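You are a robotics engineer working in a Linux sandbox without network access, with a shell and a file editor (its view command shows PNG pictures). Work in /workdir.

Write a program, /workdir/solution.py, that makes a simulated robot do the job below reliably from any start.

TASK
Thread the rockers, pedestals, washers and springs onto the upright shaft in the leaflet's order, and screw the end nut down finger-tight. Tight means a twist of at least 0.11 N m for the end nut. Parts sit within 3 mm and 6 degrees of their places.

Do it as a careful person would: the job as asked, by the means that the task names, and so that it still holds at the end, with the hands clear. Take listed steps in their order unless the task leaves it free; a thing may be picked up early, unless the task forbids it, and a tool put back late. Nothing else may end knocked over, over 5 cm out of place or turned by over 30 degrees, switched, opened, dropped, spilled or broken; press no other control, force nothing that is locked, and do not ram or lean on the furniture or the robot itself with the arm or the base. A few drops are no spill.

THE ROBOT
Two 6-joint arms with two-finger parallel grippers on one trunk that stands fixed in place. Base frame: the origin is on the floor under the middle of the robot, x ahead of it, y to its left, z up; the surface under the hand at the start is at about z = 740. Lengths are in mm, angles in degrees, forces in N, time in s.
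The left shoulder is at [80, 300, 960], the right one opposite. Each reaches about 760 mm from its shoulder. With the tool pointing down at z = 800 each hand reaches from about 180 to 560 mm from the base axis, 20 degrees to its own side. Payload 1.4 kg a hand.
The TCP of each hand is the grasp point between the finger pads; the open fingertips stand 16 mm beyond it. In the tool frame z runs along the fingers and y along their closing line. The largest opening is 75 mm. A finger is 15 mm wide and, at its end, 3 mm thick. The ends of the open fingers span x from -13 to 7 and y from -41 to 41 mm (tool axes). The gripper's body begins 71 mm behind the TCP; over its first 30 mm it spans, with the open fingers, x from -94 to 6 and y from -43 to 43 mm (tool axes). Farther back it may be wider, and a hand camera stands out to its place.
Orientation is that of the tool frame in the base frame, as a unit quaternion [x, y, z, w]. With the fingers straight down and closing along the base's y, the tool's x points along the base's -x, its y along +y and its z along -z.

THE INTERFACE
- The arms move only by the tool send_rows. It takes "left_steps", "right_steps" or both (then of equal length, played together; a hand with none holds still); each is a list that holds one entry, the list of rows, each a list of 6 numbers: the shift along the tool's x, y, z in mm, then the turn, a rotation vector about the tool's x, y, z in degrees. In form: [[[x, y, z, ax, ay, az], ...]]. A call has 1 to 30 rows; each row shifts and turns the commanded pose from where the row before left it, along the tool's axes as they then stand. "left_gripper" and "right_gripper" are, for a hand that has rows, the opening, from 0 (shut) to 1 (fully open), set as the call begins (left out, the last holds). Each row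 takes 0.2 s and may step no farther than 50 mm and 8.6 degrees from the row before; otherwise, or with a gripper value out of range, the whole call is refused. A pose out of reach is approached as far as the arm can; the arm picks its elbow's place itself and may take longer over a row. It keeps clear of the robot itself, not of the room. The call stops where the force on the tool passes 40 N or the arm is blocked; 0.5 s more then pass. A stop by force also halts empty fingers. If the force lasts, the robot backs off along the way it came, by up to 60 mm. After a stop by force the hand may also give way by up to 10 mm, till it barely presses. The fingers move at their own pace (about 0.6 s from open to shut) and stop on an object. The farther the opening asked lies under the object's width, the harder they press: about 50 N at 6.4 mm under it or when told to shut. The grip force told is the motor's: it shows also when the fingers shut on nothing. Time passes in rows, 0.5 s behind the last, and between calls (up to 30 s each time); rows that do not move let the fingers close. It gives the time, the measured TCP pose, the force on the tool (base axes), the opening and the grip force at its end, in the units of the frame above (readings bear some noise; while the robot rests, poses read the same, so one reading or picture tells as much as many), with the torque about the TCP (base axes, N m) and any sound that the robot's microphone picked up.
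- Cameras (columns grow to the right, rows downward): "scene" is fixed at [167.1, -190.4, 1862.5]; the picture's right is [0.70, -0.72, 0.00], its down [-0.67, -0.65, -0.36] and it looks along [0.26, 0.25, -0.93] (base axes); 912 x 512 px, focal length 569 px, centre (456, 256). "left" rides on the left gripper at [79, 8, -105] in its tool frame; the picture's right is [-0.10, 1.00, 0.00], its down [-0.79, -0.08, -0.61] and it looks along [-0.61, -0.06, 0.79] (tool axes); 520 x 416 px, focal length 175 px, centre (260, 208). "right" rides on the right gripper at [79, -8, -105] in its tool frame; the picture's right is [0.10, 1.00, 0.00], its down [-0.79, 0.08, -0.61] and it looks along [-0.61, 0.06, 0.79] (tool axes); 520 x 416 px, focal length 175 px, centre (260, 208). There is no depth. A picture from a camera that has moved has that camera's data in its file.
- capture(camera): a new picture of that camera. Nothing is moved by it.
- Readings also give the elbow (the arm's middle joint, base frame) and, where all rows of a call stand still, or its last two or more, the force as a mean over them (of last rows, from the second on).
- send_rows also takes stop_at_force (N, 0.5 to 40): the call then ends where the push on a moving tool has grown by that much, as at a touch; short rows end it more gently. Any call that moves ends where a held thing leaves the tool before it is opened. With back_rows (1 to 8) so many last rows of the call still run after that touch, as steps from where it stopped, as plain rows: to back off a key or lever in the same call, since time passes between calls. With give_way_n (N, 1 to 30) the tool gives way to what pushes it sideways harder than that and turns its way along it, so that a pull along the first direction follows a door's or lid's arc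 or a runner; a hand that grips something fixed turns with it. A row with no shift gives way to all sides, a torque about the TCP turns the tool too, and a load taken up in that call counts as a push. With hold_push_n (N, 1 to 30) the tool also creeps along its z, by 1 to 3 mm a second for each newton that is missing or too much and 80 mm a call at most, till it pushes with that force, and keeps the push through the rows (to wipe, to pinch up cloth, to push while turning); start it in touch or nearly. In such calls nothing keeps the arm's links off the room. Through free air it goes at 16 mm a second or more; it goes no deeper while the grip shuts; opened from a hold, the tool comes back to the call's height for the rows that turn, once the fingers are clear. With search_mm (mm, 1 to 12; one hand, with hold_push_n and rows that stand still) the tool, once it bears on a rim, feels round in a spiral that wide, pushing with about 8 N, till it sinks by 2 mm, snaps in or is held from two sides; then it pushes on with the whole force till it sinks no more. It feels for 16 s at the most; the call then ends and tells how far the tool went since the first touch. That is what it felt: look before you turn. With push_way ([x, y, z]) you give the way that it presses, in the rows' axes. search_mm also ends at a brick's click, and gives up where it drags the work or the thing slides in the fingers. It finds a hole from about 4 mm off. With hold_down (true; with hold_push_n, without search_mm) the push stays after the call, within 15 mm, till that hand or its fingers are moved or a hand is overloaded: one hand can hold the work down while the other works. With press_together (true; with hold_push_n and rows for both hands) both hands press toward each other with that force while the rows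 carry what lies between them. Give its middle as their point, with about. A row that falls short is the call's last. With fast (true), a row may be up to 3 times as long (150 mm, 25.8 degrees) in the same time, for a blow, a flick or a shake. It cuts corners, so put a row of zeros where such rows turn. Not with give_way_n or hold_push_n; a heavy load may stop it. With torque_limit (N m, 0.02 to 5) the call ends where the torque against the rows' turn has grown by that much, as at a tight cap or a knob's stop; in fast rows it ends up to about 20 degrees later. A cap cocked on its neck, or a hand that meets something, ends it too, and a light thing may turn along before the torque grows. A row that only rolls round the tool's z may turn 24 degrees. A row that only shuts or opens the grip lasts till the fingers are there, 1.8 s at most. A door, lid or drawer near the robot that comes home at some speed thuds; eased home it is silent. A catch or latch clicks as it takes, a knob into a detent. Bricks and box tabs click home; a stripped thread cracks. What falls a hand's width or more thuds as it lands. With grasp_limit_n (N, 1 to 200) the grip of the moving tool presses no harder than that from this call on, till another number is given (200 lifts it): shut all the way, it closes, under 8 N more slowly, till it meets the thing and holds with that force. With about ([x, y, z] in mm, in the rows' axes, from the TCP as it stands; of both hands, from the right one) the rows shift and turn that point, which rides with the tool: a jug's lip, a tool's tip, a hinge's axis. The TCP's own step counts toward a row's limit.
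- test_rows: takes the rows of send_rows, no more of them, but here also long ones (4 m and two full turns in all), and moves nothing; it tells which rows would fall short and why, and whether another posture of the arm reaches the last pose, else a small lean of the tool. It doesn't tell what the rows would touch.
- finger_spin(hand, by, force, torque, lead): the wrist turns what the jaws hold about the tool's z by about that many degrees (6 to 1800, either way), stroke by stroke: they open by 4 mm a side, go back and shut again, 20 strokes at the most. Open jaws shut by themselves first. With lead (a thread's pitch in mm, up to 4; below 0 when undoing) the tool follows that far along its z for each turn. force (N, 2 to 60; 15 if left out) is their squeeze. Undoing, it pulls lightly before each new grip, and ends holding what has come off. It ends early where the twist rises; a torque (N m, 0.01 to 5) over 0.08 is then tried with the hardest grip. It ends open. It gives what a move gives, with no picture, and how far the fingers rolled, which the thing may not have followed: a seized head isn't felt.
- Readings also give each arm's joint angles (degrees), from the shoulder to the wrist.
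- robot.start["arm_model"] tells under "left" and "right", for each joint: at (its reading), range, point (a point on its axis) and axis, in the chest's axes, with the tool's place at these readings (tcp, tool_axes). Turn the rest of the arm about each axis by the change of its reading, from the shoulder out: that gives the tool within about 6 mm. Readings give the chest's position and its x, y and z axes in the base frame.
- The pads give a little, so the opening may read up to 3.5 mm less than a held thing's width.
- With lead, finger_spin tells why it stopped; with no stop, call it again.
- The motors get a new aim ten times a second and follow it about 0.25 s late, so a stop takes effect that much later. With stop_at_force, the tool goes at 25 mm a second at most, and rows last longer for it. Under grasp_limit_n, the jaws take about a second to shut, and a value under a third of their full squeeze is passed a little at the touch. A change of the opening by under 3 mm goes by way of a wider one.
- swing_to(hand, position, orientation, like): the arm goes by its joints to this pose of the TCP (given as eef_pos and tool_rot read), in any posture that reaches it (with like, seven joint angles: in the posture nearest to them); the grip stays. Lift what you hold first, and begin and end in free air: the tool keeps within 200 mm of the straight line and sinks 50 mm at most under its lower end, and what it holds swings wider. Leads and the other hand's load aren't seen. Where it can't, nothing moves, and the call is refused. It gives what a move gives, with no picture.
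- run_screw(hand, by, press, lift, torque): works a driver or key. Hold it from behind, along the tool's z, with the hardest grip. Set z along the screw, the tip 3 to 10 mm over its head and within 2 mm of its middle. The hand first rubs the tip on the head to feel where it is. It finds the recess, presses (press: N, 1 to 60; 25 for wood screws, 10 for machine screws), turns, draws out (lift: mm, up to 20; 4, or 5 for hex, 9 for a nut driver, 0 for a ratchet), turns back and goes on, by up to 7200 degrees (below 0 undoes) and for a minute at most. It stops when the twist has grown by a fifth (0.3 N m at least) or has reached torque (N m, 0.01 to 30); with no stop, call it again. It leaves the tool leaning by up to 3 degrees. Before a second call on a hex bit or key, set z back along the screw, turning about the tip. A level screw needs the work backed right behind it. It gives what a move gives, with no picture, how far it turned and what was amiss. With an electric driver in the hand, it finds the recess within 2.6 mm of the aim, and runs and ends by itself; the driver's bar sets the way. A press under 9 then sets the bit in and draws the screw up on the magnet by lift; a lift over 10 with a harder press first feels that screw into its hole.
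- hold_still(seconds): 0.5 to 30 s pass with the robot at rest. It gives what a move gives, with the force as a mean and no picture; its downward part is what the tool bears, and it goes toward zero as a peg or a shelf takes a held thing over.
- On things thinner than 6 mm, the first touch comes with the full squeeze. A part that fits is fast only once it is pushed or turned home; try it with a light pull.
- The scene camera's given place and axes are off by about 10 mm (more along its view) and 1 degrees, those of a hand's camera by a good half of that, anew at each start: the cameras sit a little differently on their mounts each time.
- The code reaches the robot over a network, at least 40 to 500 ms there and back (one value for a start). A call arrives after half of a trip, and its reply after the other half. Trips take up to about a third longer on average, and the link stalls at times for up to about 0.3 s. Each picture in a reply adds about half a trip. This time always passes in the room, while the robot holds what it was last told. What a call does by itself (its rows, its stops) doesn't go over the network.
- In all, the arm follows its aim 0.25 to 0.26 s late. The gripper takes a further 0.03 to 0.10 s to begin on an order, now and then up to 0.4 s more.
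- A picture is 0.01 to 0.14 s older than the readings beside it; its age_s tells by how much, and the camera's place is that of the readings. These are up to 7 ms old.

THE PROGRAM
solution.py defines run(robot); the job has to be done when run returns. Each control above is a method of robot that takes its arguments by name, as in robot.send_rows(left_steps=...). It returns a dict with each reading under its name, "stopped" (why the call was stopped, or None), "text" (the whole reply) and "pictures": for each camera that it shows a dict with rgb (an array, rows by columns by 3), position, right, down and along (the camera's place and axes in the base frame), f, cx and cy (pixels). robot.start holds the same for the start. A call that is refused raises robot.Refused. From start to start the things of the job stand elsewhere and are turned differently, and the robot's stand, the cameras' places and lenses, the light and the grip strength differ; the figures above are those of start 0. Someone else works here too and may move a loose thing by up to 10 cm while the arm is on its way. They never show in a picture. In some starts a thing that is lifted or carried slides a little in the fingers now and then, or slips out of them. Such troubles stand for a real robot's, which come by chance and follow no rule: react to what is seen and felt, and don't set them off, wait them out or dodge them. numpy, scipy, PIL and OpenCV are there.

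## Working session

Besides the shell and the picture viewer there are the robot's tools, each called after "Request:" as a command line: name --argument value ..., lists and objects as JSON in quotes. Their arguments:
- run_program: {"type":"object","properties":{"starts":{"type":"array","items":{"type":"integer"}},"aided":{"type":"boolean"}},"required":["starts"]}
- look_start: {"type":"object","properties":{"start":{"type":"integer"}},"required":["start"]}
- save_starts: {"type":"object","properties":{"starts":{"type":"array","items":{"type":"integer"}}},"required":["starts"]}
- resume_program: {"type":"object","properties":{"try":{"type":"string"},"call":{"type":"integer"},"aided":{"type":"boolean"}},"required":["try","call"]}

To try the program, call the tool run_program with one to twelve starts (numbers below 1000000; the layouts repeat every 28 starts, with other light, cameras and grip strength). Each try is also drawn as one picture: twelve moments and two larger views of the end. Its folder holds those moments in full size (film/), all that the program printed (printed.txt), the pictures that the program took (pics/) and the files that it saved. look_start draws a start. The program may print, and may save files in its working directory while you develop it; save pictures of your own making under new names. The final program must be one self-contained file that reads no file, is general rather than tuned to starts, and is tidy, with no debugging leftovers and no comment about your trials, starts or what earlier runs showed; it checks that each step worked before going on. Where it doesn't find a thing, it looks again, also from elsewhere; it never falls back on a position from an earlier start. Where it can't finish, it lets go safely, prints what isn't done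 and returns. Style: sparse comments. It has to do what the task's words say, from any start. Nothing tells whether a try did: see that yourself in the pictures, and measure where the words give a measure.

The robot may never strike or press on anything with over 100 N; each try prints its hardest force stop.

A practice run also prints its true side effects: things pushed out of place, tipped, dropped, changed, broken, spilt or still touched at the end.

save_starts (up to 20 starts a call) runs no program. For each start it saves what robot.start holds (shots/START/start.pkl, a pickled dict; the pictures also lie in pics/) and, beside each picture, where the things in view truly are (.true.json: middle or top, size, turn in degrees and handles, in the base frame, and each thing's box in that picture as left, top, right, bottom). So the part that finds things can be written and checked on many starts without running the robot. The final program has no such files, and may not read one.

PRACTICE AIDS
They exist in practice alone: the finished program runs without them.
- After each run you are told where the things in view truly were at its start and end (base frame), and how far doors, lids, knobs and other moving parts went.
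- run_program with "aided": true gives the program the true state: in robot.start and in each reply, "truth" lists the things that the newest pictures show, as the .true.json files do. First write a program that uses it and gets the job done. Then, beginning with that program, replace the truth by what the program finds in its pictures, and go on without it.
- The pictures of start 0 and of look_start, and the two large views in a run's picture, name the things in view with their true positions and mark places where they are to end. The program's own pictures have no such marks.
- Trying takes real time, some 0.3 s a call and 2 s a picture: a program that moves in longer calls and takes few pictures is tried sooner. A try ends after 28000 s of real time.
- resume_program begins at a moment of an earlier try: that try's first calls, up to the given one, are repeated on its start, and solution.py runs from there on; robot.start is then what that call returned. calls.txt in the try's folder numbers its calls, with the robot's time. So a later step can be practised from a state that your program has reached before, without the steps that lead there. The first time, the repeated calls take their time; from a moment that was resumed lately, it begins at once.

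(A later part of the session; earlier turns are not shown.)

```bash
cd /workdir && cat src/j_job.py src/z_run.py; cat dev/wrap.py dev/exp_toss.py dev/resurvey.py
```

```text
# ---------------------------------------------------------------- the job

PAST_SHOULDER = SHOULDER - 5.5


class Job(Handler):
    """Threads the parts onto the shaft and screws the nut down."""

    def __init__(self, robot):
        super().__init__(robot)
        self.failures = (Trouble, robot.Refused)
        self.shift = np.zeros(3)

    def on_shaft(self, z, yaw, aside=0.0):
        """The tool's pose with the held part on the shaft's line, as far as the hand has seen or felt that line."""
        return holding(self.load, yawed(yaw), self.bench.on_axis(z) + self.shift + aside)

    def ways(self, yaw):
        """Ahead of the hand and to its left."""
        return yawed(yaw + self.plan.grasp.heading).T[:2]

    @property
    def off_line(self):
        return (self.carried - self.bench.fixture.t - self.shift) * [1, 1, 0]

    @property
    def threaded(self):
        return self.load.name != "nut" and norm(self.off_line) < 8 and self.carried[2] < PAST_SHOULDER

    def aim(self, yaw):
        """Corrects the part's place in the fingers, and the shaft's line sideways, by a picture."""
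        bench, view, across = self.bench, self.arm.look(), self.ways(yaw)[1]
        self.survey.learn(view, self.load)
        self.check_load(view)
        fixture, screens = bench.fixture, bench.screens(view, bench.fixture, self.load)
        seen = view.track(fixture.shape, fixture.R, fixture.t, [3, 3, 2, 0.3, 0.3, 0.5], screens)
        if seen.support > 0.4:
            tip = seen.t + (TIP - TABLE) * seen.R[:, 2]
            self.shift = self.shift + across * ((tip - fixture.t - self.shift) @ across)
        print("  seen s%.2f" % seen.support, self.ways(yaw) @ self.shift)  # dbg

    def touch(self, z, yaw, aside):
        """Pushes the held part sideways; returns how far from the shaft's line it gets."""
        self.arm.go(self.on_shaft(z, yaw, aside), step=7)
        self.check_grip()
        return self.off_line @ unit(aside)

    def feel(self, z, yaw, reach):
        """Touches the shaft with the bore from four sides and aims at the middle; returns the play."""
        plays, before = [], self.shift
        for way in self.ways(yaw):
            for _ in range(2):
                one, other = (self.touch(z, yaw, side * reach * way) for side in (1, -1))
                print("  feel %.1f %.1f z%.1f" % (one, other, self.carried[2]))  # dbg
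                if one + other < 1.15 * reach:
                    self.shift = self.shift + way * np.clip((one - other) / 2, -6, 6)
                if abs(one - other) < 9:
                    break
            else:
                self.shift = before
                return FREE
            plays.append(one + other)
        return max(plays)

    def centre(self, z, yaw, within=0.8, tries=3):
        self.arm.go(self.on_shaft(z, yaw), step=8)
        self.arm.settle(*self.on_shaft(z, yaw), (within, within, FREE), tries)
        self.check_grip()
        if norm(self.off_line) > 5 or norm(self.shift) > 10:
            raise Trouble(f"the {self.load.kind} doesn't keep to the shaft's line")

    def press(self, z, yaw, passed):
        """Pushes the part down past a height. While it is blocked, it is drawn across the aim under that push."""
        lead = -0.7 * self.ways(yaw)[0]
        for deeper in range(6):
            self.arm.go(self.on_shaft(z - 1.5 * deeper, yaw, lead), step=2 if deeper else 5)
            self.check_grip()
            print("  press %.1f" % self.carried[2], self.ways(yaw) @ self.off_line)  # dbg
            if self.carried[2] < passed:
                return True
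            lead = lead - 4 * unit(self.off_line)
        return False

    def come_over(self, yaw):
        """Carries the part to just over the tip."""
        self.shift = np.zeros(3)
        over = self.on_shaft(OVER_TIP + 2, yaw)
        self.bench.travel(self.arm, *backed(*over, 55, 0), load=self.load)
        self.check_grip()
        self.arm.go(over, step=20)
        self.aim(yaw)

    def pass_shoulder(self, yaw):
        """Lowers the bore around the thin tip, centres it by touch and takes it past the shoulder."""
        arm, z = self.arm, SHOULDER + 6
        passed = max(PAST_SHOULDER, self.bench.top + 3)
        self.centre(TIP + 14, yaw, 1.2, 2)
        for attempt in range(3):
            arm.go(self.on_shaft(z, yaw), step=6)
            print("  low %.1f" % self.carried[2])  # dbg
            if self.feel(z, yaw, 13) < 15:
                self.centre(z, yaw)
                if self.press(SHOULDER - 14, yaw, passed + attempt * (passed > PAST_SHOULDER)):
                    return
                arm.go(self.on_shaft(z + 8, yaw), step=8)
        raise Trouble(f"the {self.load.kind} doesn't go onto the shaft")

    def engage(self, yaw):
        """Takes the whole bore onto the shaft. Where it binds, a light grip and a shake let it straighten."""
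        z = max(SHOULDER - self.load.shape.height - 16, self.planner.turning_height)
        for _ in range(3):
            self.arm.go(self.on_shaft(z, yaw), step=8)
            print("  engage %.1f" % (self.carried[2] - z))  # dbg
            if self.carried[2] < z + 11:
                return
            self.arm.grip(0, LIGHT)
            self.feel(self.carried[2] - 8, yaw, 8)
        raise Trouble(f"the {self.load.kind} binds on the shaft")

    def pivot(self, yaw, tilt):
        """Leans the hand back about the pads, with the part on the shaft, to clear the shaft or to reach farther."""
        arm, load, z, tips = self.arm, self.load, self.planner.pivot_height, self.plan.grasp.tips
        p, R = self.on_shaft(z, yaw)
        arm.go((p, R), step=10)
        arm.grip(0, LIGHT)
        pads = R.T @ (self.bench.on_axis(z + (max(tips, 0) + min(load.shape.height, tips + 16)) / 2) + self.shift - p)
        swing, path = about(np.array([0.0, 1.0, 0.0]), (tilt - tilt_of(R)) / 5), []
        for _ in range(5):
            load.R, load.t = swing @ load.R, pads + swing @ (load.t - pads)
            path.append(self.on_shaft(z, yaw))
        arm.go(*path)
        arm.settle(*path[-1], (FREE, FREE, FREE), 2)
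        self.plan = replace(self.plan, tilt=tilt)

    def slide_down(self, first, last, tilt):
        """Brings the part down the shaft onto the stack, and turns it to its place on the way."""
        arm, top, low = self.arm, self.bench.top, self.planner.turning_height
        end = top + (5 if self.load.name == "washer" else 0.5)
        if self.load.name != "washer":
            self.engage(first)
        if tilt > self.plan.tilt:
            self.pivot(first, tilt)
        if top < SHOULDER - 10:
            way = [self.on_shaft(z, first) for z in np.arange(self.carried[2] - 10, low, -12)]
            arm.go(*way, *(self.on_shaft(low, yaw) for yaw in np.linspace(first, last, int(abs(last - first) / 5) + 2)))
            arm.trim(*self.on_shaft(low, last), (0, 0, 1))
            arm.go(self.on_shaft(end, last), step=5)
            arm.settle(*self.on_shaft(end, last), (FREE, FREE, 3), 2)
        print("  seat %.1f" % (self.carried[2] - top))  # dbg
        self.check_grip()
        if self.carried[2] > end + 9:
            raise Trouble(f"the {self.load.kind} stops short of the stack")

    def set_nut(self, yaw):
        """Finds the tip by touching it with the nut's flange, and lowers the nut over it."""
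        arm, ways = self.arm, self.ways(yaw)
        beside = self.on_shaft(TIP - 11, yaw, -32 * ways[0])
        arm.go(self.on_shaft(TIP + 18, yaw, -32 * ways[0]), beside, step=12)
        arm.settle(*beside, (1, 1, 2))
        for _ in range(3):
            nearer = 18.4 - self.touch(TIP - 11, yaw, -10 * ways[0])
            print("  flange %.1f z%.1f" % (nearer, self.carried[2]))  # dbg
            if SHOULDER + 1.5 < self.carried[2] < TIP - 3.5:
                break
            arm.trim(*beside, (0, 0, 0.8))
            arm.go(beside)
        arm.go(beside, self.on_shaft(TIP + 18, yaw, -32 * ways[0]), step=12)
        line = self.shift + nearer * (abs(nearer) < 5.5) * ways[0]
        for hop in ([0, 0], [-1.5, 0], [1.5, 0], [0, 1.5], [0, -1.5], [-3, 0], [3, 0]):
            self.shift = line
            arm.go(self.on_shaft(TIP + 18, yaw), step=12)
            self.aim(yaw)
            self.shift = self.shift + hop @ ways
            self.centre(TIP + 7, yaw, 0.6)
            self.press(TIP - 14, yaw, TIP - 4.5)
            if self.feel(TIP - 14, yaw, 7) < 4.5 and self.carried[2] < TIP - 4:
                return self.centre(TIP - 12, yaw)
        raise Trouble("the nut doesn't go onto the tip")

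    @property
    def held(self):
        p, R = self.arm.pose
        return replace(self.load, R=R @ self.load.R, t=p + R @ self.load.t)

    def sight(self, part, turns=(0, -7, 7, -14, 14)):
        """Looks at a part on the shaft, and measures it against the shaft and the parts below it."""
        view, below, foot = self.arm.look(), self.bench.assembly(part), self.bench.fixture.t
        base = view.track(below, UPRIGHT, foot + self.shift, [2.5] * 3 + [0.3] * 3, [(part.shape, part.R, part.t)])
        # A rocker's ends stand out in front of the fingers.
        view.blind[:] = False
        screens = [(below, base.R, base.t), (make_hand(self.arm.width), *view.tool[::-1])]
        t = base.t + (part.t[2] - TABLE) * base.R[:, 2]
        tries = [view.track(part.shape, yawed(turn) @ part.R, t, [0.4, 0.4, 1.5, 0.8, 0.8, spin_of(part, 2.5)], screens)
                 for turn in (turns if part.shape.period else (0,))]
        seen = max(tries, key=lambda seen: seen.merit(screens) - 0.008 * abs(yaw_of(seen.R @ part.R.T)))
        print(" ", part.kind, "s%.2f" % seen.support, "b%.2f" % base.support, base.t - foot, seen.t - t, "%.1f" % self.skew(seen), "was %.1f" % self.skew(part))  # dbg
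        return seen

    def skew(self, part):
        return wrap(yaw_of(part.R) - self.planner.target_yaw)

    def align(self):
        """Turns the held part on the stack until a picture shows it pointing as in the leaflet."""
        arm, load = self.arm, self.load
        for _ in range(3):
            seen = self.sight(self.held)
            if seen.support > 0.4:
                R = arm.pose[1]
                load.R = R.T @ yawed(self.skew(seen) - self.skew(self.held)) @ R @ load.R
            if abs(self.skew(self.held)) < 1.8:
                return
            self.shift = self.shift + self.off_line
            end = self.on_shaft(self.bench.top + 0.5, self.planner.target_yaw)
            arm.go(end, step=5)
            arm.settle(*end, (1, 1, FREE), 2)
            self.check_grip()

    def release(self):
        """Leaves the held part on the shaft."""
        part = self.held
        part.R, part.t = yawed(yaw_of(part.R)), self.bench.on_axis(part.t[2] if part.name == "nut" else self.bench.top)
        self.bench.stack.append(part)
        self.load = None
        self.arm.let_go(self.plan.grasp.opening + 8)
        p, R = self.arm.pose
        self.arm.go((p + 12 * UP, R), self.arm.eased(p + 26 * UP, R), step=20)

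    def withdraw(self, up=0.0):
        """Backs the hand away, if it is at the shaft."""
        p, R = self.arm.pose
        if norm((p - self.bench.fixture.t)[:2]) < 60:
            way = [self.arm.eased(*backed(p, R, back, up + rise)) for back, rise in ((25, 6), (55, 14), (65, 45))]
            with suppress(Trouble):
                self.arm.go(backed(p, R, 0, up + 0.5), *way, step=20)

    def thread(self):
        """Takes the held part over the tip and leaves it on the stack."""
        plan = self.plan
        first, last, tilt = self.planner.course(plan.arm, self.load.name, plan.grasp, plan.tilt)[1]
        self.come_over(first)
        if self.load.name == "nut":
            self.set_nut(first)
        else:
            self.pass_shoulder(first)
            self.slide_down(first, last, tilt)
        if self.load.name == "rocker":
            self.align()
        self.release()

    def grasp_on(self, part):
        """The pose for taking a part of the stack as it was held."""
        grasp = self.plan.grasp
        return grasp.pose(part.t + self.shift, yaw_of(part.R), grasp.clearing_tilt(part.t[2], self.plan.tilt))

    def examine(self, part):
        """The sightings of the top part in two pictures, or in one if that shows it in its place."""
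        arm, (p, R) = self.arm, self.grasp_on(part)
        if norm(arm.pose[0] - p) > 50:
            self.withdraw()
            self.bench.travel(arm, *arm.eased(*backed(p, R, 55, 40)), self.plan.grasp.opening + 8)
            arm.go(arm.eased(*backed(p, R, 0, 26)))
        sightings = []
        for back in (0, 25):
            if back:
                arm.go(arm.eased(*backed(p, R, back, 40)))
            seen = self.sight(part, np.arange(-35, 36, 7))
            if seen.support > 0.45:
                sightings.append(seen)
                if not self.askew(seen):
                    break
        return sightings

    def askew(self, part):
        return part.shape.period and abs(self.skew(part)) > (3.6 if part.name == "rocker" else 4.5)

    def retake(self, part):
        arm, (p, R) = self.arm, self.grasp_on(part)
        arm.go((p + 26 * UP, R), step=12)
        arm.lower(p, R)
        arm.settle(p, R, (1.3, 1.3, 1.5))
        arm.grip(0, SNUG if part.name == "rocker" else FIRM)
        p[2] = arm.pose[0][2]
        self.load = replace(self.bench.stack.pop(), R=R.T @ part.R, t=R.T @ (part.t + self.shift - p))
        self.check_grip()

    def square(self):
        """Checks the top part, and takes it again if it doesn't point as in the leaflet."""
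        stack = self.bench.stack
        for retakes_left in (3, 2, 1, 0):
            part, sightings = stack[-1], self.examine(stack[-1])
            agreed = len(sightings) == 2 and abs(self.skew(sightings[0]) - self.skew(sightings[1])) < 4
            if not (agreed and self.askew(sightings[1]) and retakes_left):
                break
            part.R = yawed(yaw_of(sightings[1].R))
            self.retake(part)
            self.align()
            self.release()
        self.withdraw()
        if not sightings and self.survey.seek(replace(part, t=self.bench.on_axis(TABLE))):
            raise Trouble(f"the {stack.pop().kind} has fallen beside the shaft")
        if not sightings or self.askew(sightings[-1]):
            print(f"Not confirmed: that the {part.kind}, part {len(stack)}, sits in its place.")

    def check_below(self):
        """The fingertips reach below a washer, and may have turned the rocker under it."""
        stack = self.bench.stack
        turned = stack[-2].name == "rocker" and self.askew(self.sight(stack[-2]))
        self.withdraw()
        plan = self.planner.by_its_end(stack[-2]) if turned else None
        print("  below", turned, plan and (plan.arm.name, plan.grasp.heading, plan.tilt, plan.score))  # dbg
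        if plan is not None:
            washer, self.plan, self.shift = stack.pop(), plan, np.zeros(3)
            with self.guard():
                self.square()
            stack.append(washer)

    def screw(self):
        self.withdraw()
        found = Spanner(self.planner, self.arm, self.bench.stack[-1], self.shift).run()
        self.arm.grip(45, 200)
        self.withdraw(26)
        if not found:
            self.survey.seek(self.bench.stack.pop())
            raise Trouble("the nut is not on the tip")

    def recover(self, regrip):
        """Gets the hand clear after trouble, and finds a part that has left it."""
        bench, arm, load = self.bench, self.arm, self.load
        p, R = arm.pose
        near = norm((p - bench.fixture.t)[:2]) < 45
        if load is None:
            if near or p[2] < TABLE + 60:
                arm.let_go(max(arm.width, self.plan.grasp.opening))
                self.withdraw(26) if near else arm.go((p + HOVER * UP, R))
        elif self.threaded:
            self.release()
        elif self.empty:
            self.load = None
            arm.grip(self.plan.grasp.opening)
            self.withdraw(26) if near else arm.go((p + max(TABLE + HOVER - p[2], 1) * UP, R))
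            if not self.survey.seek(replace(load, t=np.r_[p[:2], TABLE])) and near and load.name != "nut":
                bench.stack.append(replace(load, R=yawed(yaw_of(R @ load.R)), t=bench.on_axis(bench.top)))
        else:
            arm.go((p + max((OVER_TIP + 4 if near else TABLE + HOVER) - self.carried[2], 1) * UP, R), step=8)
            if regrip:
                self.put_back()

    @contextmanager
    def guard(self, attempt=0):
        """Lets a step fail, and makes ready for the next attempt."""
        try:
            yield
        except self.failures as trouble:
            print(f"Retrying, as {str(trouble)[:120]}")
            if self.plan is not None:
                with suppress(*self.failures):
                    self.recover(attempt % 3 == 2)

    def gather(self):
        """Brings nearer, while the shaft is still bare, what the stack would put out of reach."""
        for attempt in range(10):
            parts = self.planner.stranded()
            with self.guard(attempt):
                if self.load is not None:
                    self.put_back()
                elif parts:
                    self.handle(parts, attempt, threading=False)
                else:
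                    return

    def fit(self, kind):
        """Gets one more part onto the stack."""
        count, self.planner.tried = len(self.bench.stack), []
        for attempt in range(16):
            with self.guard(attempt):
                if len(self.bench.stack) == count and self.load is None:
                    self.fetch(kind, attempt)
                if self.load is not None:
                    self.thread()
                if len(self.bench.stack) > count:
                    return {"nut": self.screw, "washer": self.check_below}.get(kind, self.square)()
        raise Trouble(f"the {kind} is not in its place")

    def retire(self):
        """Puts down what is still held, and takes both hands away."""
        if self.load is not None:
            with suppress(*self.failures):
                self.put_back()
        for arm in self.bench.arms:
            with suppress(*self.failures):
                self.bench.park(arm)

    def run(self):
        done = 0
        try:
            self.survey.run()
            print("missing", self.survey.missing())  # dbg
            self.gather()
            for kind in ORDER:
                self.fit(kind)
                done += 1
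            print("All parts are on the shaft.")
        except self.failures as trouble:
            print(f"Stopped: {trouble}. Not done: {', '.join(ORDER[done:])}.")
        self.retire()


def run(robot):
    Job(robot).run()


# ---- dev wrapper: records every call and a trace for offline analysis
import pickle as _pickle, time as _time, traceback as _tb, inspect as _inspect, builtins as _b
class _Rec:
    def __init__(s, robot): s._r = robot; s.start = robot.start; s.Refused = robot.Refused; s.log = []; s.shots = 0
    def __getattr__(s, name):
        def call(**kw):
            r = getattr(s._r, name)(**kw)
            keep = dict(r); keep['pictures'] = {c: {k: v for k, v in p.items() if k != 'rgb'} for c, p in (r.get('pictures') or {}).items()}
            s.log.append((name, kw, keep)); s.shots += len(keep['pictures'])
            heard = [l for l in r['text'].split('\n') if l.startswith('heard')]
            if heard or r.get('stopped'): print('  t=%s' % r.get('clock'), heard, (r.get('stopped') or '')[:150])
            return r
        return call
def run(robot):
    np.set_printoptions(precision=1, suppress=True, linewidth=200)
    rec = _Rec(robot); t0 = _time.process_time()
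    calls, views, tracks, out = {}, {}, [], []
    def where():
        f = _inspect.currentframe().f_back.f_back; names = []
        while f and f.f_code.co_name != 'run':
            if f.f_code.co_name not in ('<listcomp>', 'send', '<genexpr>'): names.append(f.f_code.co_name)
            f = f.f_back
        return '>'.join(names[::-1])
    take, look, track = Arm.take, Arm.look, View.track
    def take2(a, r):
        take(a, r)
        if rec.log:
            L = job.load; p, R = a.pose
            calls[len(rec.log)] = dict(arm=a.name, pose=(p, R), q=a.joints, lag=a.aim[0] - a.reading[0], lagR=turn_of(a.aim[1] @ a.reading[1].T), where=where(), bias=a.bias.copy(),
                                       load=L and (L.kind, R @ L.R, p + R @ L.t), axis=job.bench.fixture and job.bench.fixture.t.copy())
    def look2(a, picture=None):
        v = look(a, picture); v.call = len(rec.log)
        views[v.call] = dict(arm=a.name, eye=v.eye, R=v.R, tool=v.tool, f=v.f, width=a.width, where=where(), shot=rec.shots, errors=a.error.copy(), joints=v.joints,
                             things=[(x.name, x.R.copy(), x.t.copy(), x.kind) for x in job.bench.things + job.bench.stack], load=job.load and (job.load.name, job.load.R.copy(), job.load.t.copy())); return v
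    def track2(v, shape, R, t, *a, **k):
        s = track(v, shape, R, t, *a, **k); name = shape.name; w = _inspect.currentframe().f_back.f_code.co_name
        if w not in ('evidence', 'refine', '<listcomp>'): tracks.append(dict(call=v.call, name=name, R0=R.copy(), t0=t.copy(), R=s.R, t=s.t, support=s.support, n=0 if s.points is None else len(s.points), where=w, eye=v.eye, cam=v.R, tool=v.tool))
        return s
    Arm.take, Arm.look, View.track = take2, look2, track2
    globals()['print'] = lambda *a, **k: out.append((len(rec.log), ' '.join(map(str, a))))
    job = Job(rec)
    try: job.run()
    except Exception: out.append((len(rec.log), _tb.format_exc()[-700:])); _b.print(out[-1][1][-200:])
    b = job.bench
    _b.print('calls', len(rec.log), 'cpu %.0f' % (_time.process_time() - t0), 'stack', len(b.stack), 'troubles', sum(s.startswith(('Retrying', 'Not conf', 'Stopped')) for _, s in out), [s for _, s in out if 'N m' in s])
    _pickle.dump(dict(start=robot.start, log=rec.log, calls=calls, views=views, tracks=tracks, out=out, errors=[a.error for a in b.arms],
                      fixture=b.fixture and (b.fixture.R, b.fixture.t), maps=(b.to_wall, b.to_edge)), open('log.pkl', 'wb'))

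def _truth(self, label):
    T = [t for t in self.bench.arms[0].robot.log[-1][2].get("truth") or []]
    return T
def _run(self):
    import os
    rng = np.random.default_rng(int(self.bench.arms[0].chain.tcp[2] * 1000) % 1000)
    self.survey.run()
    print("missing", self.survey.missing())
    bench = self.bench
    kinds = TOSS
    for kind in kinds:
        self.planner.tried = []
        try:
            parts = [t for t in bench.things if t.kind == kind]
            if not parts: continue
            parts.sort(key=lambda t: (not t.fallen, rng.random()))
            hidden = parts[1:]
            for t in hidden: t.kind = "later"
            missing = self.survey.missing
            self.survey.missing = lambda: [kind]
            try:
                for attempt in range(8):
                    with self.guard(attempt):
                        if self.load is None: self.fetch(kind, attempt)
                if self.load is None:
                    print("LOST", kind); continue
                arm = self.arm; p, R = self.plan.pose
                h, move = rng.uniform(60, 200), rng.choice([0, 0, 15, 28])
                way = unit((np.array([430, 0, 0]) - p) * [1, 1, 0] + 200 * forward(rng.uniform(0, 360))) * move
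                opening = self.plan.grasp.width + rng.choice([0.5, 2, 4])
                with suppress(Trouble):
                    arm.go((p + h * UP, R))
                    arm.go((p + (h + 8) * UP + way, R), (p + (h + 16) * UP + 2 * way, R), opening=opening)
                    arm.grip(self.plan.grasp.opening)
                load, self.load = self.load, None
                found = self.survey.seek(replace(load, t=np.r_[p[:2], TABLE]))
                print("dropped", kind, "%.0f" % h, move, found, found and (bench.things[-1].name, bench.things[-1].t, "%.0f" % yaw_of(bench.things[-1].R)))
            finally:
                for t in hidden: t.kind = kind
                self.survey.missing = missing
        except self.failures as trouble:
            print("trouble", trouble)
            with suppress(*self.failures): self.recover(True)
    self.retire()
Job.run = _run
TOSS = ["inlet rocker", "exhaust rocker"] * 9 + ["plain pedestal", "oil pedestal", "nut"] * 3
# the survey's recorded pictures through the present code:  python3 dev/resurvey.py RUN...
exec(open('/workdir/dev/lib.py').read())
for run in sys.argv[1:]:
    D = traced(os.path.basename(run)); b = Bench(Fake(D['start'])); S = Survey(b); arms = {a.name: a for a in b.arms}
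    for a in b.arms: S.add(a.look(D['start']['pictures'][a.name]))
    ends = [k for k, s in D['out'] if s.startswith('missing')]
    if not ends: continue
    n = 0
    for i, V in D['views'].items():
        if i == 0 or i > ends[0] or 'calibrate' in V['where']: continue
        a = arms[V['arm']]; pic = dict(D['log'][i - 1][2]['pictures'][a.name]); pic['rgb'] = cv2.imread(V['file'])[:, :, ::-1].copy(); a.waist = V['joints'][0]; a.width = V['width']
        S.add(a.look(pic)); n += 1
        if n == 8: S.register()
    S.register()
    T = [t for t in truths(D, ends[0]) if t['name'] in CENTRE]; E = []; bad = []; used = set(); sup = []
    for t in T:
        R, p = truth_pose(t); th = min(b.things, key=lambda x: norm(x.t - p) + 99 * (x.name in ('rack', 'fixture')))
        if norm(th.t - p) > 25: bad.append(('miss', t['name'])); continue
        if th.kind != KIND[t['name']]: bad.append(('kind', t['name'], th.kind))
        used.add(id(th))
        if th.name == 'rocker': E.append(np.r_[(th.t - p)[:2], wrap(yaw_of(th.R) - t['yaw'])]); sup.append(evidence(th, S.views)[2])
    print(os.path.basename(run), S.missing(), 'rockers mean', np.mean(E, 0), 'sd', np.std(E, 0), 'support', 100 * np.sort(sup)[[0, -1]], bad, [(x.kind, x.t[:2].round().tolist()) for x in b.things if id(x) not in used and x.name not in ('rack', 'fixture')], flush=True)
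```

```bash
cd /workdir && export OMP_NUM_THREADS=1 && ls -d runs/02[789]* && cat dev/lib.py && (python3 dev/resurvey.py runs/027* > /tmp/rs27.txt 2>&1 &) ; cd /workdir && export OMP_NUM_THREADS=1 && time python3 dev/resurvey.py runs/028* runs/029* runs/031* 2>&1 | tail -20; cat /tmp/rs27.txt
```

```text
runs/027_start34
runs/027_start38
runs/027_start40
runs/027_start41
runs/027_start42
runs/027_start44
runs/028_start46
runs/028_start51
runs/028_start55
runs/029_start56
runs/029_start57
runs/029_start63
runs/029_start65
runs/029_start67
runs/029_start71
import glob, pickle, json, time, sys, os
for _f in sorted(glob.glob('/workdir/src/*.py')): exec(compile(open(_f).read(), _f, 'exec'))
np.set_printoptions(precision=1, suppress=True, linewidth=200)
CENTRE = {'inlet rocker': [6, 2, 9], 'exhaust rocker': [6, 2, 9], 'plain pedestal': [0, -7.5, 11], 'oil-feed pedestal': [0, 2.5, 11], 'spacer spring': [0, 0, 12], 'thrust washer': [0, 0, 1], 'end nut': [0, 0, 7.5]}
TNAME = {'inlet rocker': 'rocker', 'exhaust rocker': 'rocker', 'plain pedestal': 'pedestal', 'oil-feed pedestal': 'oil pedestal', 'spacer spring': 'spring', 'thrust washer': 'washer', 'end nut': 'nut'}
def truth_pose(t):
    R = yawed(t['yaw']); return R, np.array(t['centre']) - R @ CENTRE[t['name']]
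def pic_axes(pic): return Rotation.from_matrix(np.c_[pic['right'], pic['down'], pic['along']]).as_matrix()
def overlay(view, objs, k=1, box=None, gamma=0.8, blind=True):
    im = (255*(view.rgb[:, :, ::-1]/255.)**gamma).astype(np.uint8)
    if blind: im[view.blind, 0] = im[view.blind, 0]*.7+76
    x0, y0, x1, y1 = box or (0, 0, im.shape[1], im.shape[0])
    M = np.float32([[k, 0, -x0*k + (k-1)/2], [0, k, -y0*k + (k-1)/2]])
    im = cv2.warpAffine(im, M, (int((x1-x0)*k), int((y1-y0)*k)), flags=cv2.INTER_CUBIC)
    for sh, R, t in objs:
        P, n = sh.edges(view, R, t, 1.5)
        if not len(P): continue
        uv, z = view.project(P @ R.T + t)
        for u in uv[(np.abs(uv) < 2000).all(1)]:
            cv2.circle(im, (int(((u[0]-x0)*k-.5)*8), int(((u[1]-y0)*k-.5)*8)), 6 if k > 1.5 else 2, (255, 255, 0), -1, cv2.LINE_AA, 3)
    return im
def label(im, s): im = np.ascontiguousarray(im); cv2.putText(im, s, (3, 13), 0, .45, (0, 0, 0), 3); cv2.putText(im, s, (3, 13), 0, .45, (0, 255, 255), 1); return im
def sheet(ims, n=None, path='/tmp/a.png'):
    h = max(i.shape[0] for i in ims); w = max(i.shape[1] for i in ims); n = n or max(1, 1600//w)
    ims = [np.pad(i, ((0, h-i.shape[0]), (0, w-i.shape[1]), (0, 0))) for i in ims]
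    while len(ims) % n: ims.append(ims[0]*0)
    cv2.imwrite(path, np.vstack([np.hstack(ims[k:k+n]) for k in range(0, len(ims), n)]))
class End(BaseException): pass
def load(run):
    d = run if os.path.isdir(run) else f"/workdir/runs/{run}" if os.path.isdir(f"/workdir/runs/{run}") else glob.glob(f"/workdir/runs/{run}*")[0]
    D = pickle.load(open(d + '/log.pkl', 'rb')); D['dir'] = d; return D
class Replay:
    class Refused(Exception): pass
    def __init__(s, run, upto=None):
        s.D = load(run); s.start = s.D['start']; s.i = 0; s.upto = upto or len(s.D['log']); s.last = s.start
        s.files = sorted(f for f in glob.glob(s.D['dir'] + '/pics/*.png') if not os.path.basename(f).startswith('000_'))
        s.files.sort(key=lambda f: int(os.path.basename(f).split('_')[0])); s.k = 0
    def __getattr__(s, name):
        def call(**kw):
            if s.i >= s.upto: raise End()
            n, k, r = s.D['log'][s.i]; s.i += 1
            if n != name: raise End(f'call {s.i}: {name} instead of {n}')
            r = dict(r); r['pictures'] = {c: dict(p) for c, p in r['pictures'].items()}
            for c, p in r['pictures'].items(): p['rgb'] = cv2.imread(s.files[s.k])[:, :, ::-1].copy(); s.k += 1
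            s.last = r; return r
        return call
def truths(D, upto=None):
    out = {}
    for r in [D['start']] + [e[2] for e in D['log'][:upto]]:
        for t in r.get('truth') or []:
            out[(t['name'], tuple(np.round(np.array(t['centre'])[:2] / 3)))] = t
    return list(out.values())
KIND = {'inlet rocker': 'inlet rocker', 'exhaust rocker': 'exhaust rocker', 'plain pedestal': 'plain pedestal', 'oil-feed pedestal': 'oil pedestal', 'spacer spring': 'spring', 'thrust washer': 'washer', 'end nut': 'nut'}
def traced(run):
    D = load(run)
    if 'calls' not in D: D.update(pickle.load(open(D['dir'] + '/trace.pkl', 'rb'))); return D
    files = sorted((f for f in glob.glob(D['dir'] + '/pics/*.png') if not os.path.basename(f).startswith('000_')), key=lambda f: int(os.path.basename(f).split('_')[0]))
    for v in D['views'].values(): v['file'] = files[v['shot'] - 1] if 0 < v['shot'] <= len(files) else None
    return D
def tview(D, i):
    e = D['views'][i]; v = View(dict(rgb=cv2.imread(e['file'])[:, :, ::-1].copy(), f=e['f'], cx=260, cy=208), None, None)
    v.eye, v.R, v.tool = e['eye'], e['R'], e['tool']; v.blind = v.mask(make_hand(e['width']), *v.tool[::-1], 4); return v
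class Fake:
    Refused = type('Refused', (Exception,), {})
    def __init__(s, st): s.start = st
def state(run, call):
    """The bench as the program knew it at the last picture up to this call."""
    D = traced(run); st = dict(D['start']); b = Bench(Fake(st)); k = max(i for i in D['views'] if i <= call); V = D['views'][k]
    for a in b.arms:
        a.error[:] = D['views'][max(i for i, v in D['views'].items() if i <= call and v['arm'] == a.name)]['errors']
        a.take(D['log'][max(i for i in D['calls'] if i <= call) - 1][2])
    for name, R, t, kind in V['things']:
        th = Thing(name, R, t, kind=kind); (b.stack if t[2] > 770 else b.things).append(th)
    b.fixture = next(x for x in b.things if x.name == 'fixture'); b.to_wall, b.to_edge = D['maps']
    return D, b
028_start46 [] rockers mean [0.5 0.1 0.3] sd [0.8 0.5 0.2] support [72.6 81.3] [] [('nut', [542.0, 54.0])]
028_start51 [] rockers mean [-0.6  0.7  0.5] sd [0.7 0.7 0.4] support [72.2 79.8] [] [('nut', [701.0, -218.0])]
028_start55 [] rockers mean [-0.1  0.4  0.4] sd [0.5 0.6 0.3] support [62.8 72.9] [] []
029_start56 [] rockers mean [-0.4  0.3  0.4] sd [0.6 0.6 0.3] support [74.  81.6] [] []
029_start57 [] rockers mean [-0.5  0.3 -0. ] sd [1.2 0.4 0.3] support [76.1 85.4] [] [('nut', [492.0, -433.0])]
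029_start63 [] rockers mean [-0.5 -0.7  0.2] sd [0.6 0.5 0.4] support [68.8 83.8] [] []
029_start65 [] rockers mean [ 0.1 -0.3  0.3] sd [0.9 0.7 0.2] support [70.4 80. ] [] []
029_start67 [] rockers mean [0.3 1.5 0.2] sd [0.8 0.8 0.4] support [74.6 81.1] [] []
029_start71 [] rockers mean [-0.7 -0.8  0.2] sd [0.7 0.7 0.4] support [66.3 78. ] [] []
031_start1004 [] rockers mean [ 1.1 -1.2  0.6] sd [0.4 0.7 0.2] support [76.5 82.8] [] []
027_start34 [] rockers mean [-0.6  0.5  0.6] sd [0.2 0.5 0.3] support [79.1 84.2] [] [('nut', [556.0, -13.0])]
027_start38 [] rockers mean [ 0.   0.6 -0.3] sd [1.2 0.5 0.4] support [76.4 82.6] [] [('nut', [527.0, -341.0])]
027_start40 [] rockers mean [-0.2  1.4  0.4] sd [0.8 0.8 0.3] support [72.2 82.3] [] []
027_start41 [] rockers mean [0.  1.1 0.6] sd [0.6 0.8 0.1] support [70.9 83.2] [] []
027_start42 [] rockers mean [1.2 0.3 0.1] sd [0.6 0.5 0.3] support [77.2 82.7] [] [('nut', [361.0, -37.0])]
027_start44 [] rockers mean [-0.4  0.8  0.2] sd [0.7 0.7 0.2] support [72.  81.4] [] [('nut', [369.0, -93.0])]
real	5m17.253s
user	5m11.342s
sys	0m1.639s
```

```bash
cd /workdir && export OMP_NUM_THREADS=1 && cat dev/toss.py && for r in 032_start2 032_start9; do echo == $r; python3 dev/toss.py $r | cut -c1-220; wc -l runs/$r/calls.txt; done; cat dev/exp_drop.py
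```

```text
exec(open('/workdir/dev/lib.py').read())
for run in sys.argv[1:]:
    D = load(run); print('==', run)
    for k, s in D['out']:
        if s.startswith(('dropped', 'LOST', 'trouble', 'Retrying')) or (s.startswith(('restage', 'drag')) ) or 'mirror' in s and float(s.split()[2]) > float(s.split()[1]) - .08 or 'Traceback' in s or 'File' in s:
            extra = ''
            if s.startswith('dropped'):
                kind = ' '.join(s.split()[1:3]) if not s.startswith('dropped nut') else 'nut'
                V = D['views'][max(i for i in D['views'] if i <= k)]
                T = [t for t in D['log'][max(i for i in D['views'] if i <= k) - 1][2].get('truth') or [] if KIND.get(t['name']) == kind]
                extra = [(np.round(t['centre']).astype(int).tolist(), int(t['yaw']), int(t['tilt'])) for t in sorted(T, key=lambda t: norm(np.array(t['centre']) - V['eye'] - 200 * V['R'] @ [0, -.35, .93]))[:2 if 'False' in s else 1]]
            print(k, s.replace('np.float64', '').replace('array', '')[:110], extra)
== 032_start2
== 032_start2
101 dropped inlet rocker 183 0 False False [([556, 380, 749], -139, 0), ([373, 521, 749], 124, 0)]
116 dropped exhaust rocker 130 0 True ('rocker', ([382.2, 408.4, 740. ]), '-78') [([385, 402, 749], -78, 0)]
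131 dropped inlet rocker 88 0 True ('rocker', ([376.4, 520.3, 740. ]), '124') [([370, 520, 749], 124, 0)]
145 dropped exhaust rocker 100 0 True ('rocker', ([349.8, 397.2, 740. ]), '-41') [([354, 393, 749], -42, 0)]
145 restage inlet rocker [559.6 385.4 740. ] left 180 15.0 -3 2.5 
173 dropped inlet rocker 144 0 True ('rocker', ([513.1, 359.4, 740. ]), '-88') [([514, 353, 749], -88, 0)]
186 dropped exhaust rocker 69 15 True ('rocker', ([327.5, 373.3, 740. ]), '-69') [([330, 367, 749], -70, 0)]
201 dropped inlet rocker 178 0 True ('rocker', ([496.2, 386.9, 740. ]), '-18') [([501, 385, 749], -18, 0)]
216 dropped exhaust rocker 81 28 True ('rocker', ([308.1, 155.7, 740. ]), '-96') [([310, 150, 749], -96, 0)]
230 dropped inlet rocker 134 28 True ('rocker', ([491. , 386.3, 740. ]), '-21') [([496, 385, 749], -22, 0)]
243 dropped exhaust rocker 106 28 True ('rocker', ([322.1, 371.6, 740. ]), '-69') [([325, 366, 749], -69, 0)]
256 dropped inlet rocker 122 0 True ('rocker', ([430. , 566.4, 740. ]), '98') [([426, 566, 749], 98, 0)]
271 dropped exhaust rocker 146 15 True ('rocker', ([304.1, 154.8, 740. ]), '-97') [([307, 150, 749], -98, 0)]
286 dropped inlet rocker 191 0 True ('rocker', ([428.2, 566.7, 740. ]), '99') [([425, 566, 749], 99, 0)]
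333 dropped exhaust rocker 191 0 False False [([307, 150, 749], -98, 0), ([319, 363, 751], -75, 90)]
347 dropped inlet rocker 88 0 True ('rocker', ([482.3, 382.6, 740. ]), '-27') [([487, 381, 749], -27, 0)]
360 dropped exhaust rocker 167 28 True ('rocker', ([297.7, 156.4, 740. ]), '-97') [([300, 152, 749], -98, 0)]
374 dropped inlet rocker 125 28 True ('rocker', ([470.2, 380.6, 740. ]), '-32') [([475, 378, 749], -32, 0)]
388 dropped exhaust rocker 65 0 True ('rocker', ([295. , 156.9, 740. ]), '-98') [([298, 152, 749], -98, 0)]
388 restage plain pedestal [645.2  11.4 740. ] right 164 44.0 -19 2.5 
423 dropped plain pedestal 143 0 True ('pedestal', ([357.7, -83.7, 740. ]), '-139') [([354, -78, 751], -139, 0)]
423 restage oil pedestal [ 561.5 -114.4  740. ] right 90 30.0 -1 2.5 
453 dropped oil pedestal 117 0 True ('oil pedestal', ([547.9, -83.8, 740. ]), '-139') [([549, -85, 751], -139, 0)]
466 dropped nut 72 0 True ('nut', ([340.5,  80.2, 740. ]), '112') []
481 dropped plain pedestal 176 0 True ('pedestal', ([347. , -75.6, 740. ]), '-170') [([346, -68, 751], -170, 0)]
496 dropped oil pedestal 84 28 True ('oil pedestal', ([531.2, -64.6, 740. ]), '-147') [([532, -67, 751], -147, 0)]
512 dropped nut 87 15 True ('nut', ([336.2,  78.7, 740. ]), '-8') []
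526 dropped plain pedestal 153 0 True ('pedestal', ([342.3, -75.1, 740. ]), '-170') [([342, -67, 751], -170, 0)]
526 restage oil pedestal [527.3 -62.5 740. ] left 90 30.0 -4 2.5 
598 dropped oil pedestal 83 0 False False [([556, -24, 751], -97, 0)]
613 dropped nut 67 15 True ('nut', ([335.4,  79.1, 740. ]), '108') []
614 runs/032_start2/calls.txt
== 032_start9
== 032_start9
62 dropped inlet rocker 118 0 True ('rocker', ([521.6, 209. , 740. ]), '94') [([518, 216, 749], 93, 0)]
76 dropped exhaust rocker 95 0 True ('rocker', ([388., -48., 740.]), '-142') [([384, -54, 749], -142, 0)]
92 dropped inlet rocker 182 15 True ('rocker', ([520.5, 205.6, 740. ]), '94') [([517, 212, 749], 94, 0)]
105 dropped exhaust rocker 132 15 True ('rocker', ([366.5, 121.4, 740. ]), '62') [([366, 128, 749], 62, 0)]
119 dropped inlet rocker 98 0 True ('rocker', ([315.4,  70.3, 740. ]), '-80') [([317, 65, 749], -81, 0)]
134 dropped exhaust rocker 146 28 True ('rocker', ([366.9, 120.5, 740. ]), '63') [([367, 127, 749], 63, 0)]
134 restage inlet rocker [635.5 183.4 740. ] left 180 30.0 -5 2.5 
161 dropped inlet rocker 181 0 True ('rocker', ([438.7, 239.6, 740. ]), '-104') [([438, 235, 749], -104, 0)]
168 Retrying, as the right arm stopped: stopped in row 4 (right hand): the held thing left the tool; the commanded 
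228 dropped exhaust rocker 99 0 False False [([367, 127, 749], 63, 0), ([380, -80, 749], -159, 0)]
241 dropped inlet rocker 74 0 True ('rocker', ([515.6, 206. , 740. ]), '94') [([512, 212, 749], 94, 0)]
249 Retrying, as the exhaust rocker is not where it was 
262 dropped exhaust rocker 192 15 True ('rocker', ([560.4, 296.5, 740. ]), '24') [([562, 301, 749], 24, 0)]
275 dropped inlet rocker 92 0 True ('rocker', ([435.8, 239.4, 740. ]), '-102') [([436, 234, 749], -102, 0)]
289 dropped exhaust rocker 73 0 True ('rocker', ([357.8, 128.2, 740. ]), '37') [([361, 134, 749], 37, 0)]
337 dropped inlet rocker 149 0 False False [([512, 212, 749], 94, 0), ([436, 234, 749], -102, 0)]
352 dropped exhaust rocker 63 0 True ('rocker', ([358. , 127.8, 740. ]), '37') [([360, 133, 749], 37, 0)]
365 dropped inlet rocker 131 15 True ('rocker', ([434.9, 240.9, 740. ]), '-102') [([435, 236, 749], -102, 0)]
378 dropped exhaust rocker 112 0 True ('rocker', ([555.4, 314.8, 740. ]), '39') [([556, 319, 749], 39, 0)]
391 dropped inlet rocker 118 0 True ('rocker', ([431.4, 242. , 740. ]), '-101') [([431, 237, 749], -101, 0)]
404 dropped exhaust rocker 184 0 True ('rocker', ([548.2, 316. , 740. ]), '45') [([549, 321, 749], 45, 0)]
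404 restage plain pedestal [ 643.  -334.3  740. ] right 90 30.0 -3 2.5 
412 Retrying, as the right arm stopped: stopped in row 9 (right hand): the held thing left the tool; the commanded 
515 Retrying, as no plain pedestal is to be seen 
574 Retrying, as no plain pedestal is to be seen 
629 Retrying, as no plain pedestal is to be seen 
686 Retrying, as no plain pedestal is to be seen 
737 Retrying, as no plain pedestal is to be seen 
792 Retrying, as no plain pedestal is to be seen 
847 Retrying, as no plain pedestal is to be seen 
847 LOST plain pedestal 
847 restage oil pedestal [ 396.7 -148.9  740. ] right 90 0.0 -0 2.5 
873 dropped oil pedestal 200 15 True ('oil pedestal', ([ 383.6, -179.5,  740. ]), '54') [([380, -177, 751], 54, 0)]
887 dropped nut 164 28 True ('nut', ([ 426.7, -267.3,  740. ]), '66') []
887 restage plain pedestal [ 647.7 -206.7  740. ] right 0 30.0 -6 2.5 
913 dropped plain pedestal 179 15 True ('pedestal', ([ 397. , -358.3,  740. ]), '-58') [([390, -362, 751], -58, 0)]
913 restage oil pedestal [ 382.8 -179.7  740. ] right 270 0.0 -2 2.5 
941 dropped oil pedestal 148 28 True ('oil pedestal', ([ 393. , -184.1,  740. ]), '-167') [([393, -187, 751], -167, 0)]
990 dropped nut 158 0 False False []
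997 Retrying, as the right arm stopped: stopped in row 4 (right hand): the held thing left the tool; the commanded 
1018 dropped plain pedestal 137 28 True ('pedestal', ([ 377. , -361.6,  740. ]), '-69') [([370, -364, 751], -70, 0)]
1034 dropped oil pedestal 130 0 True ('oil pedestal', ([ 385.2, -181.4,  740. ]), '175') [([384, -183, 751], 175, 0)]
1035 runs/032_start9/calls.txt


def _run(self):
    self.survey.run()
    print("missing", self.survey.missing())
    bench = self.bench
    jobs = [("washer", 35, 0), ("washer", 75, 0), ("spring", 75, 0), ("washer", 75, 25), ("washer", 110, 60), ("spring", 100, 60), ("washer", 50, 10), ("nut", 130, 60), ("nut", 150, 60)]
    for kind, h, move in jobs:
        self.planner.tried = []
        try:
            for attempt in range(6):
                with self.guard(attempt):
                    if self.load is None: self.fetch(kind, attempt)
            arm = self.arm; p, R = self.plan.pose
            arm.go((p + h * UP, R))
            way = -forward(heading_of(R)) * move
            if move: arm.go((p + (h + 10) * UP + way, R), (p + (h + 20) * UP + 2 * way, R), opening=self.plan.grasp.opening)
            else: arm.grip(self.plan.grasp.opening)
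            load, self.load = self.load, None
            arm.go((p + max(h, 80) * UP + 2 * way, R))
            hidden = [t for t in bench.things if t.kind == kind]
            for t in hidden: t.kind = "later"
            print("dropped", kind, h, move, self.survey.seek(replace(load, t=np.r_[p[:2], TABLE])))
            try:
                if kind != "nut": self.fit(kind)
            finally:
                for t in hidden: t.kind = kind
        except self.failures as trouble:
            print("trouble", trouble)
            with suppress(*self.failures): self.recover(True)
    for attempt in range(6):
        with self.guard(attempt):
            if self.load is None: self.fetch("nut", attempt)
    self.retire()
Job.run = _run
```

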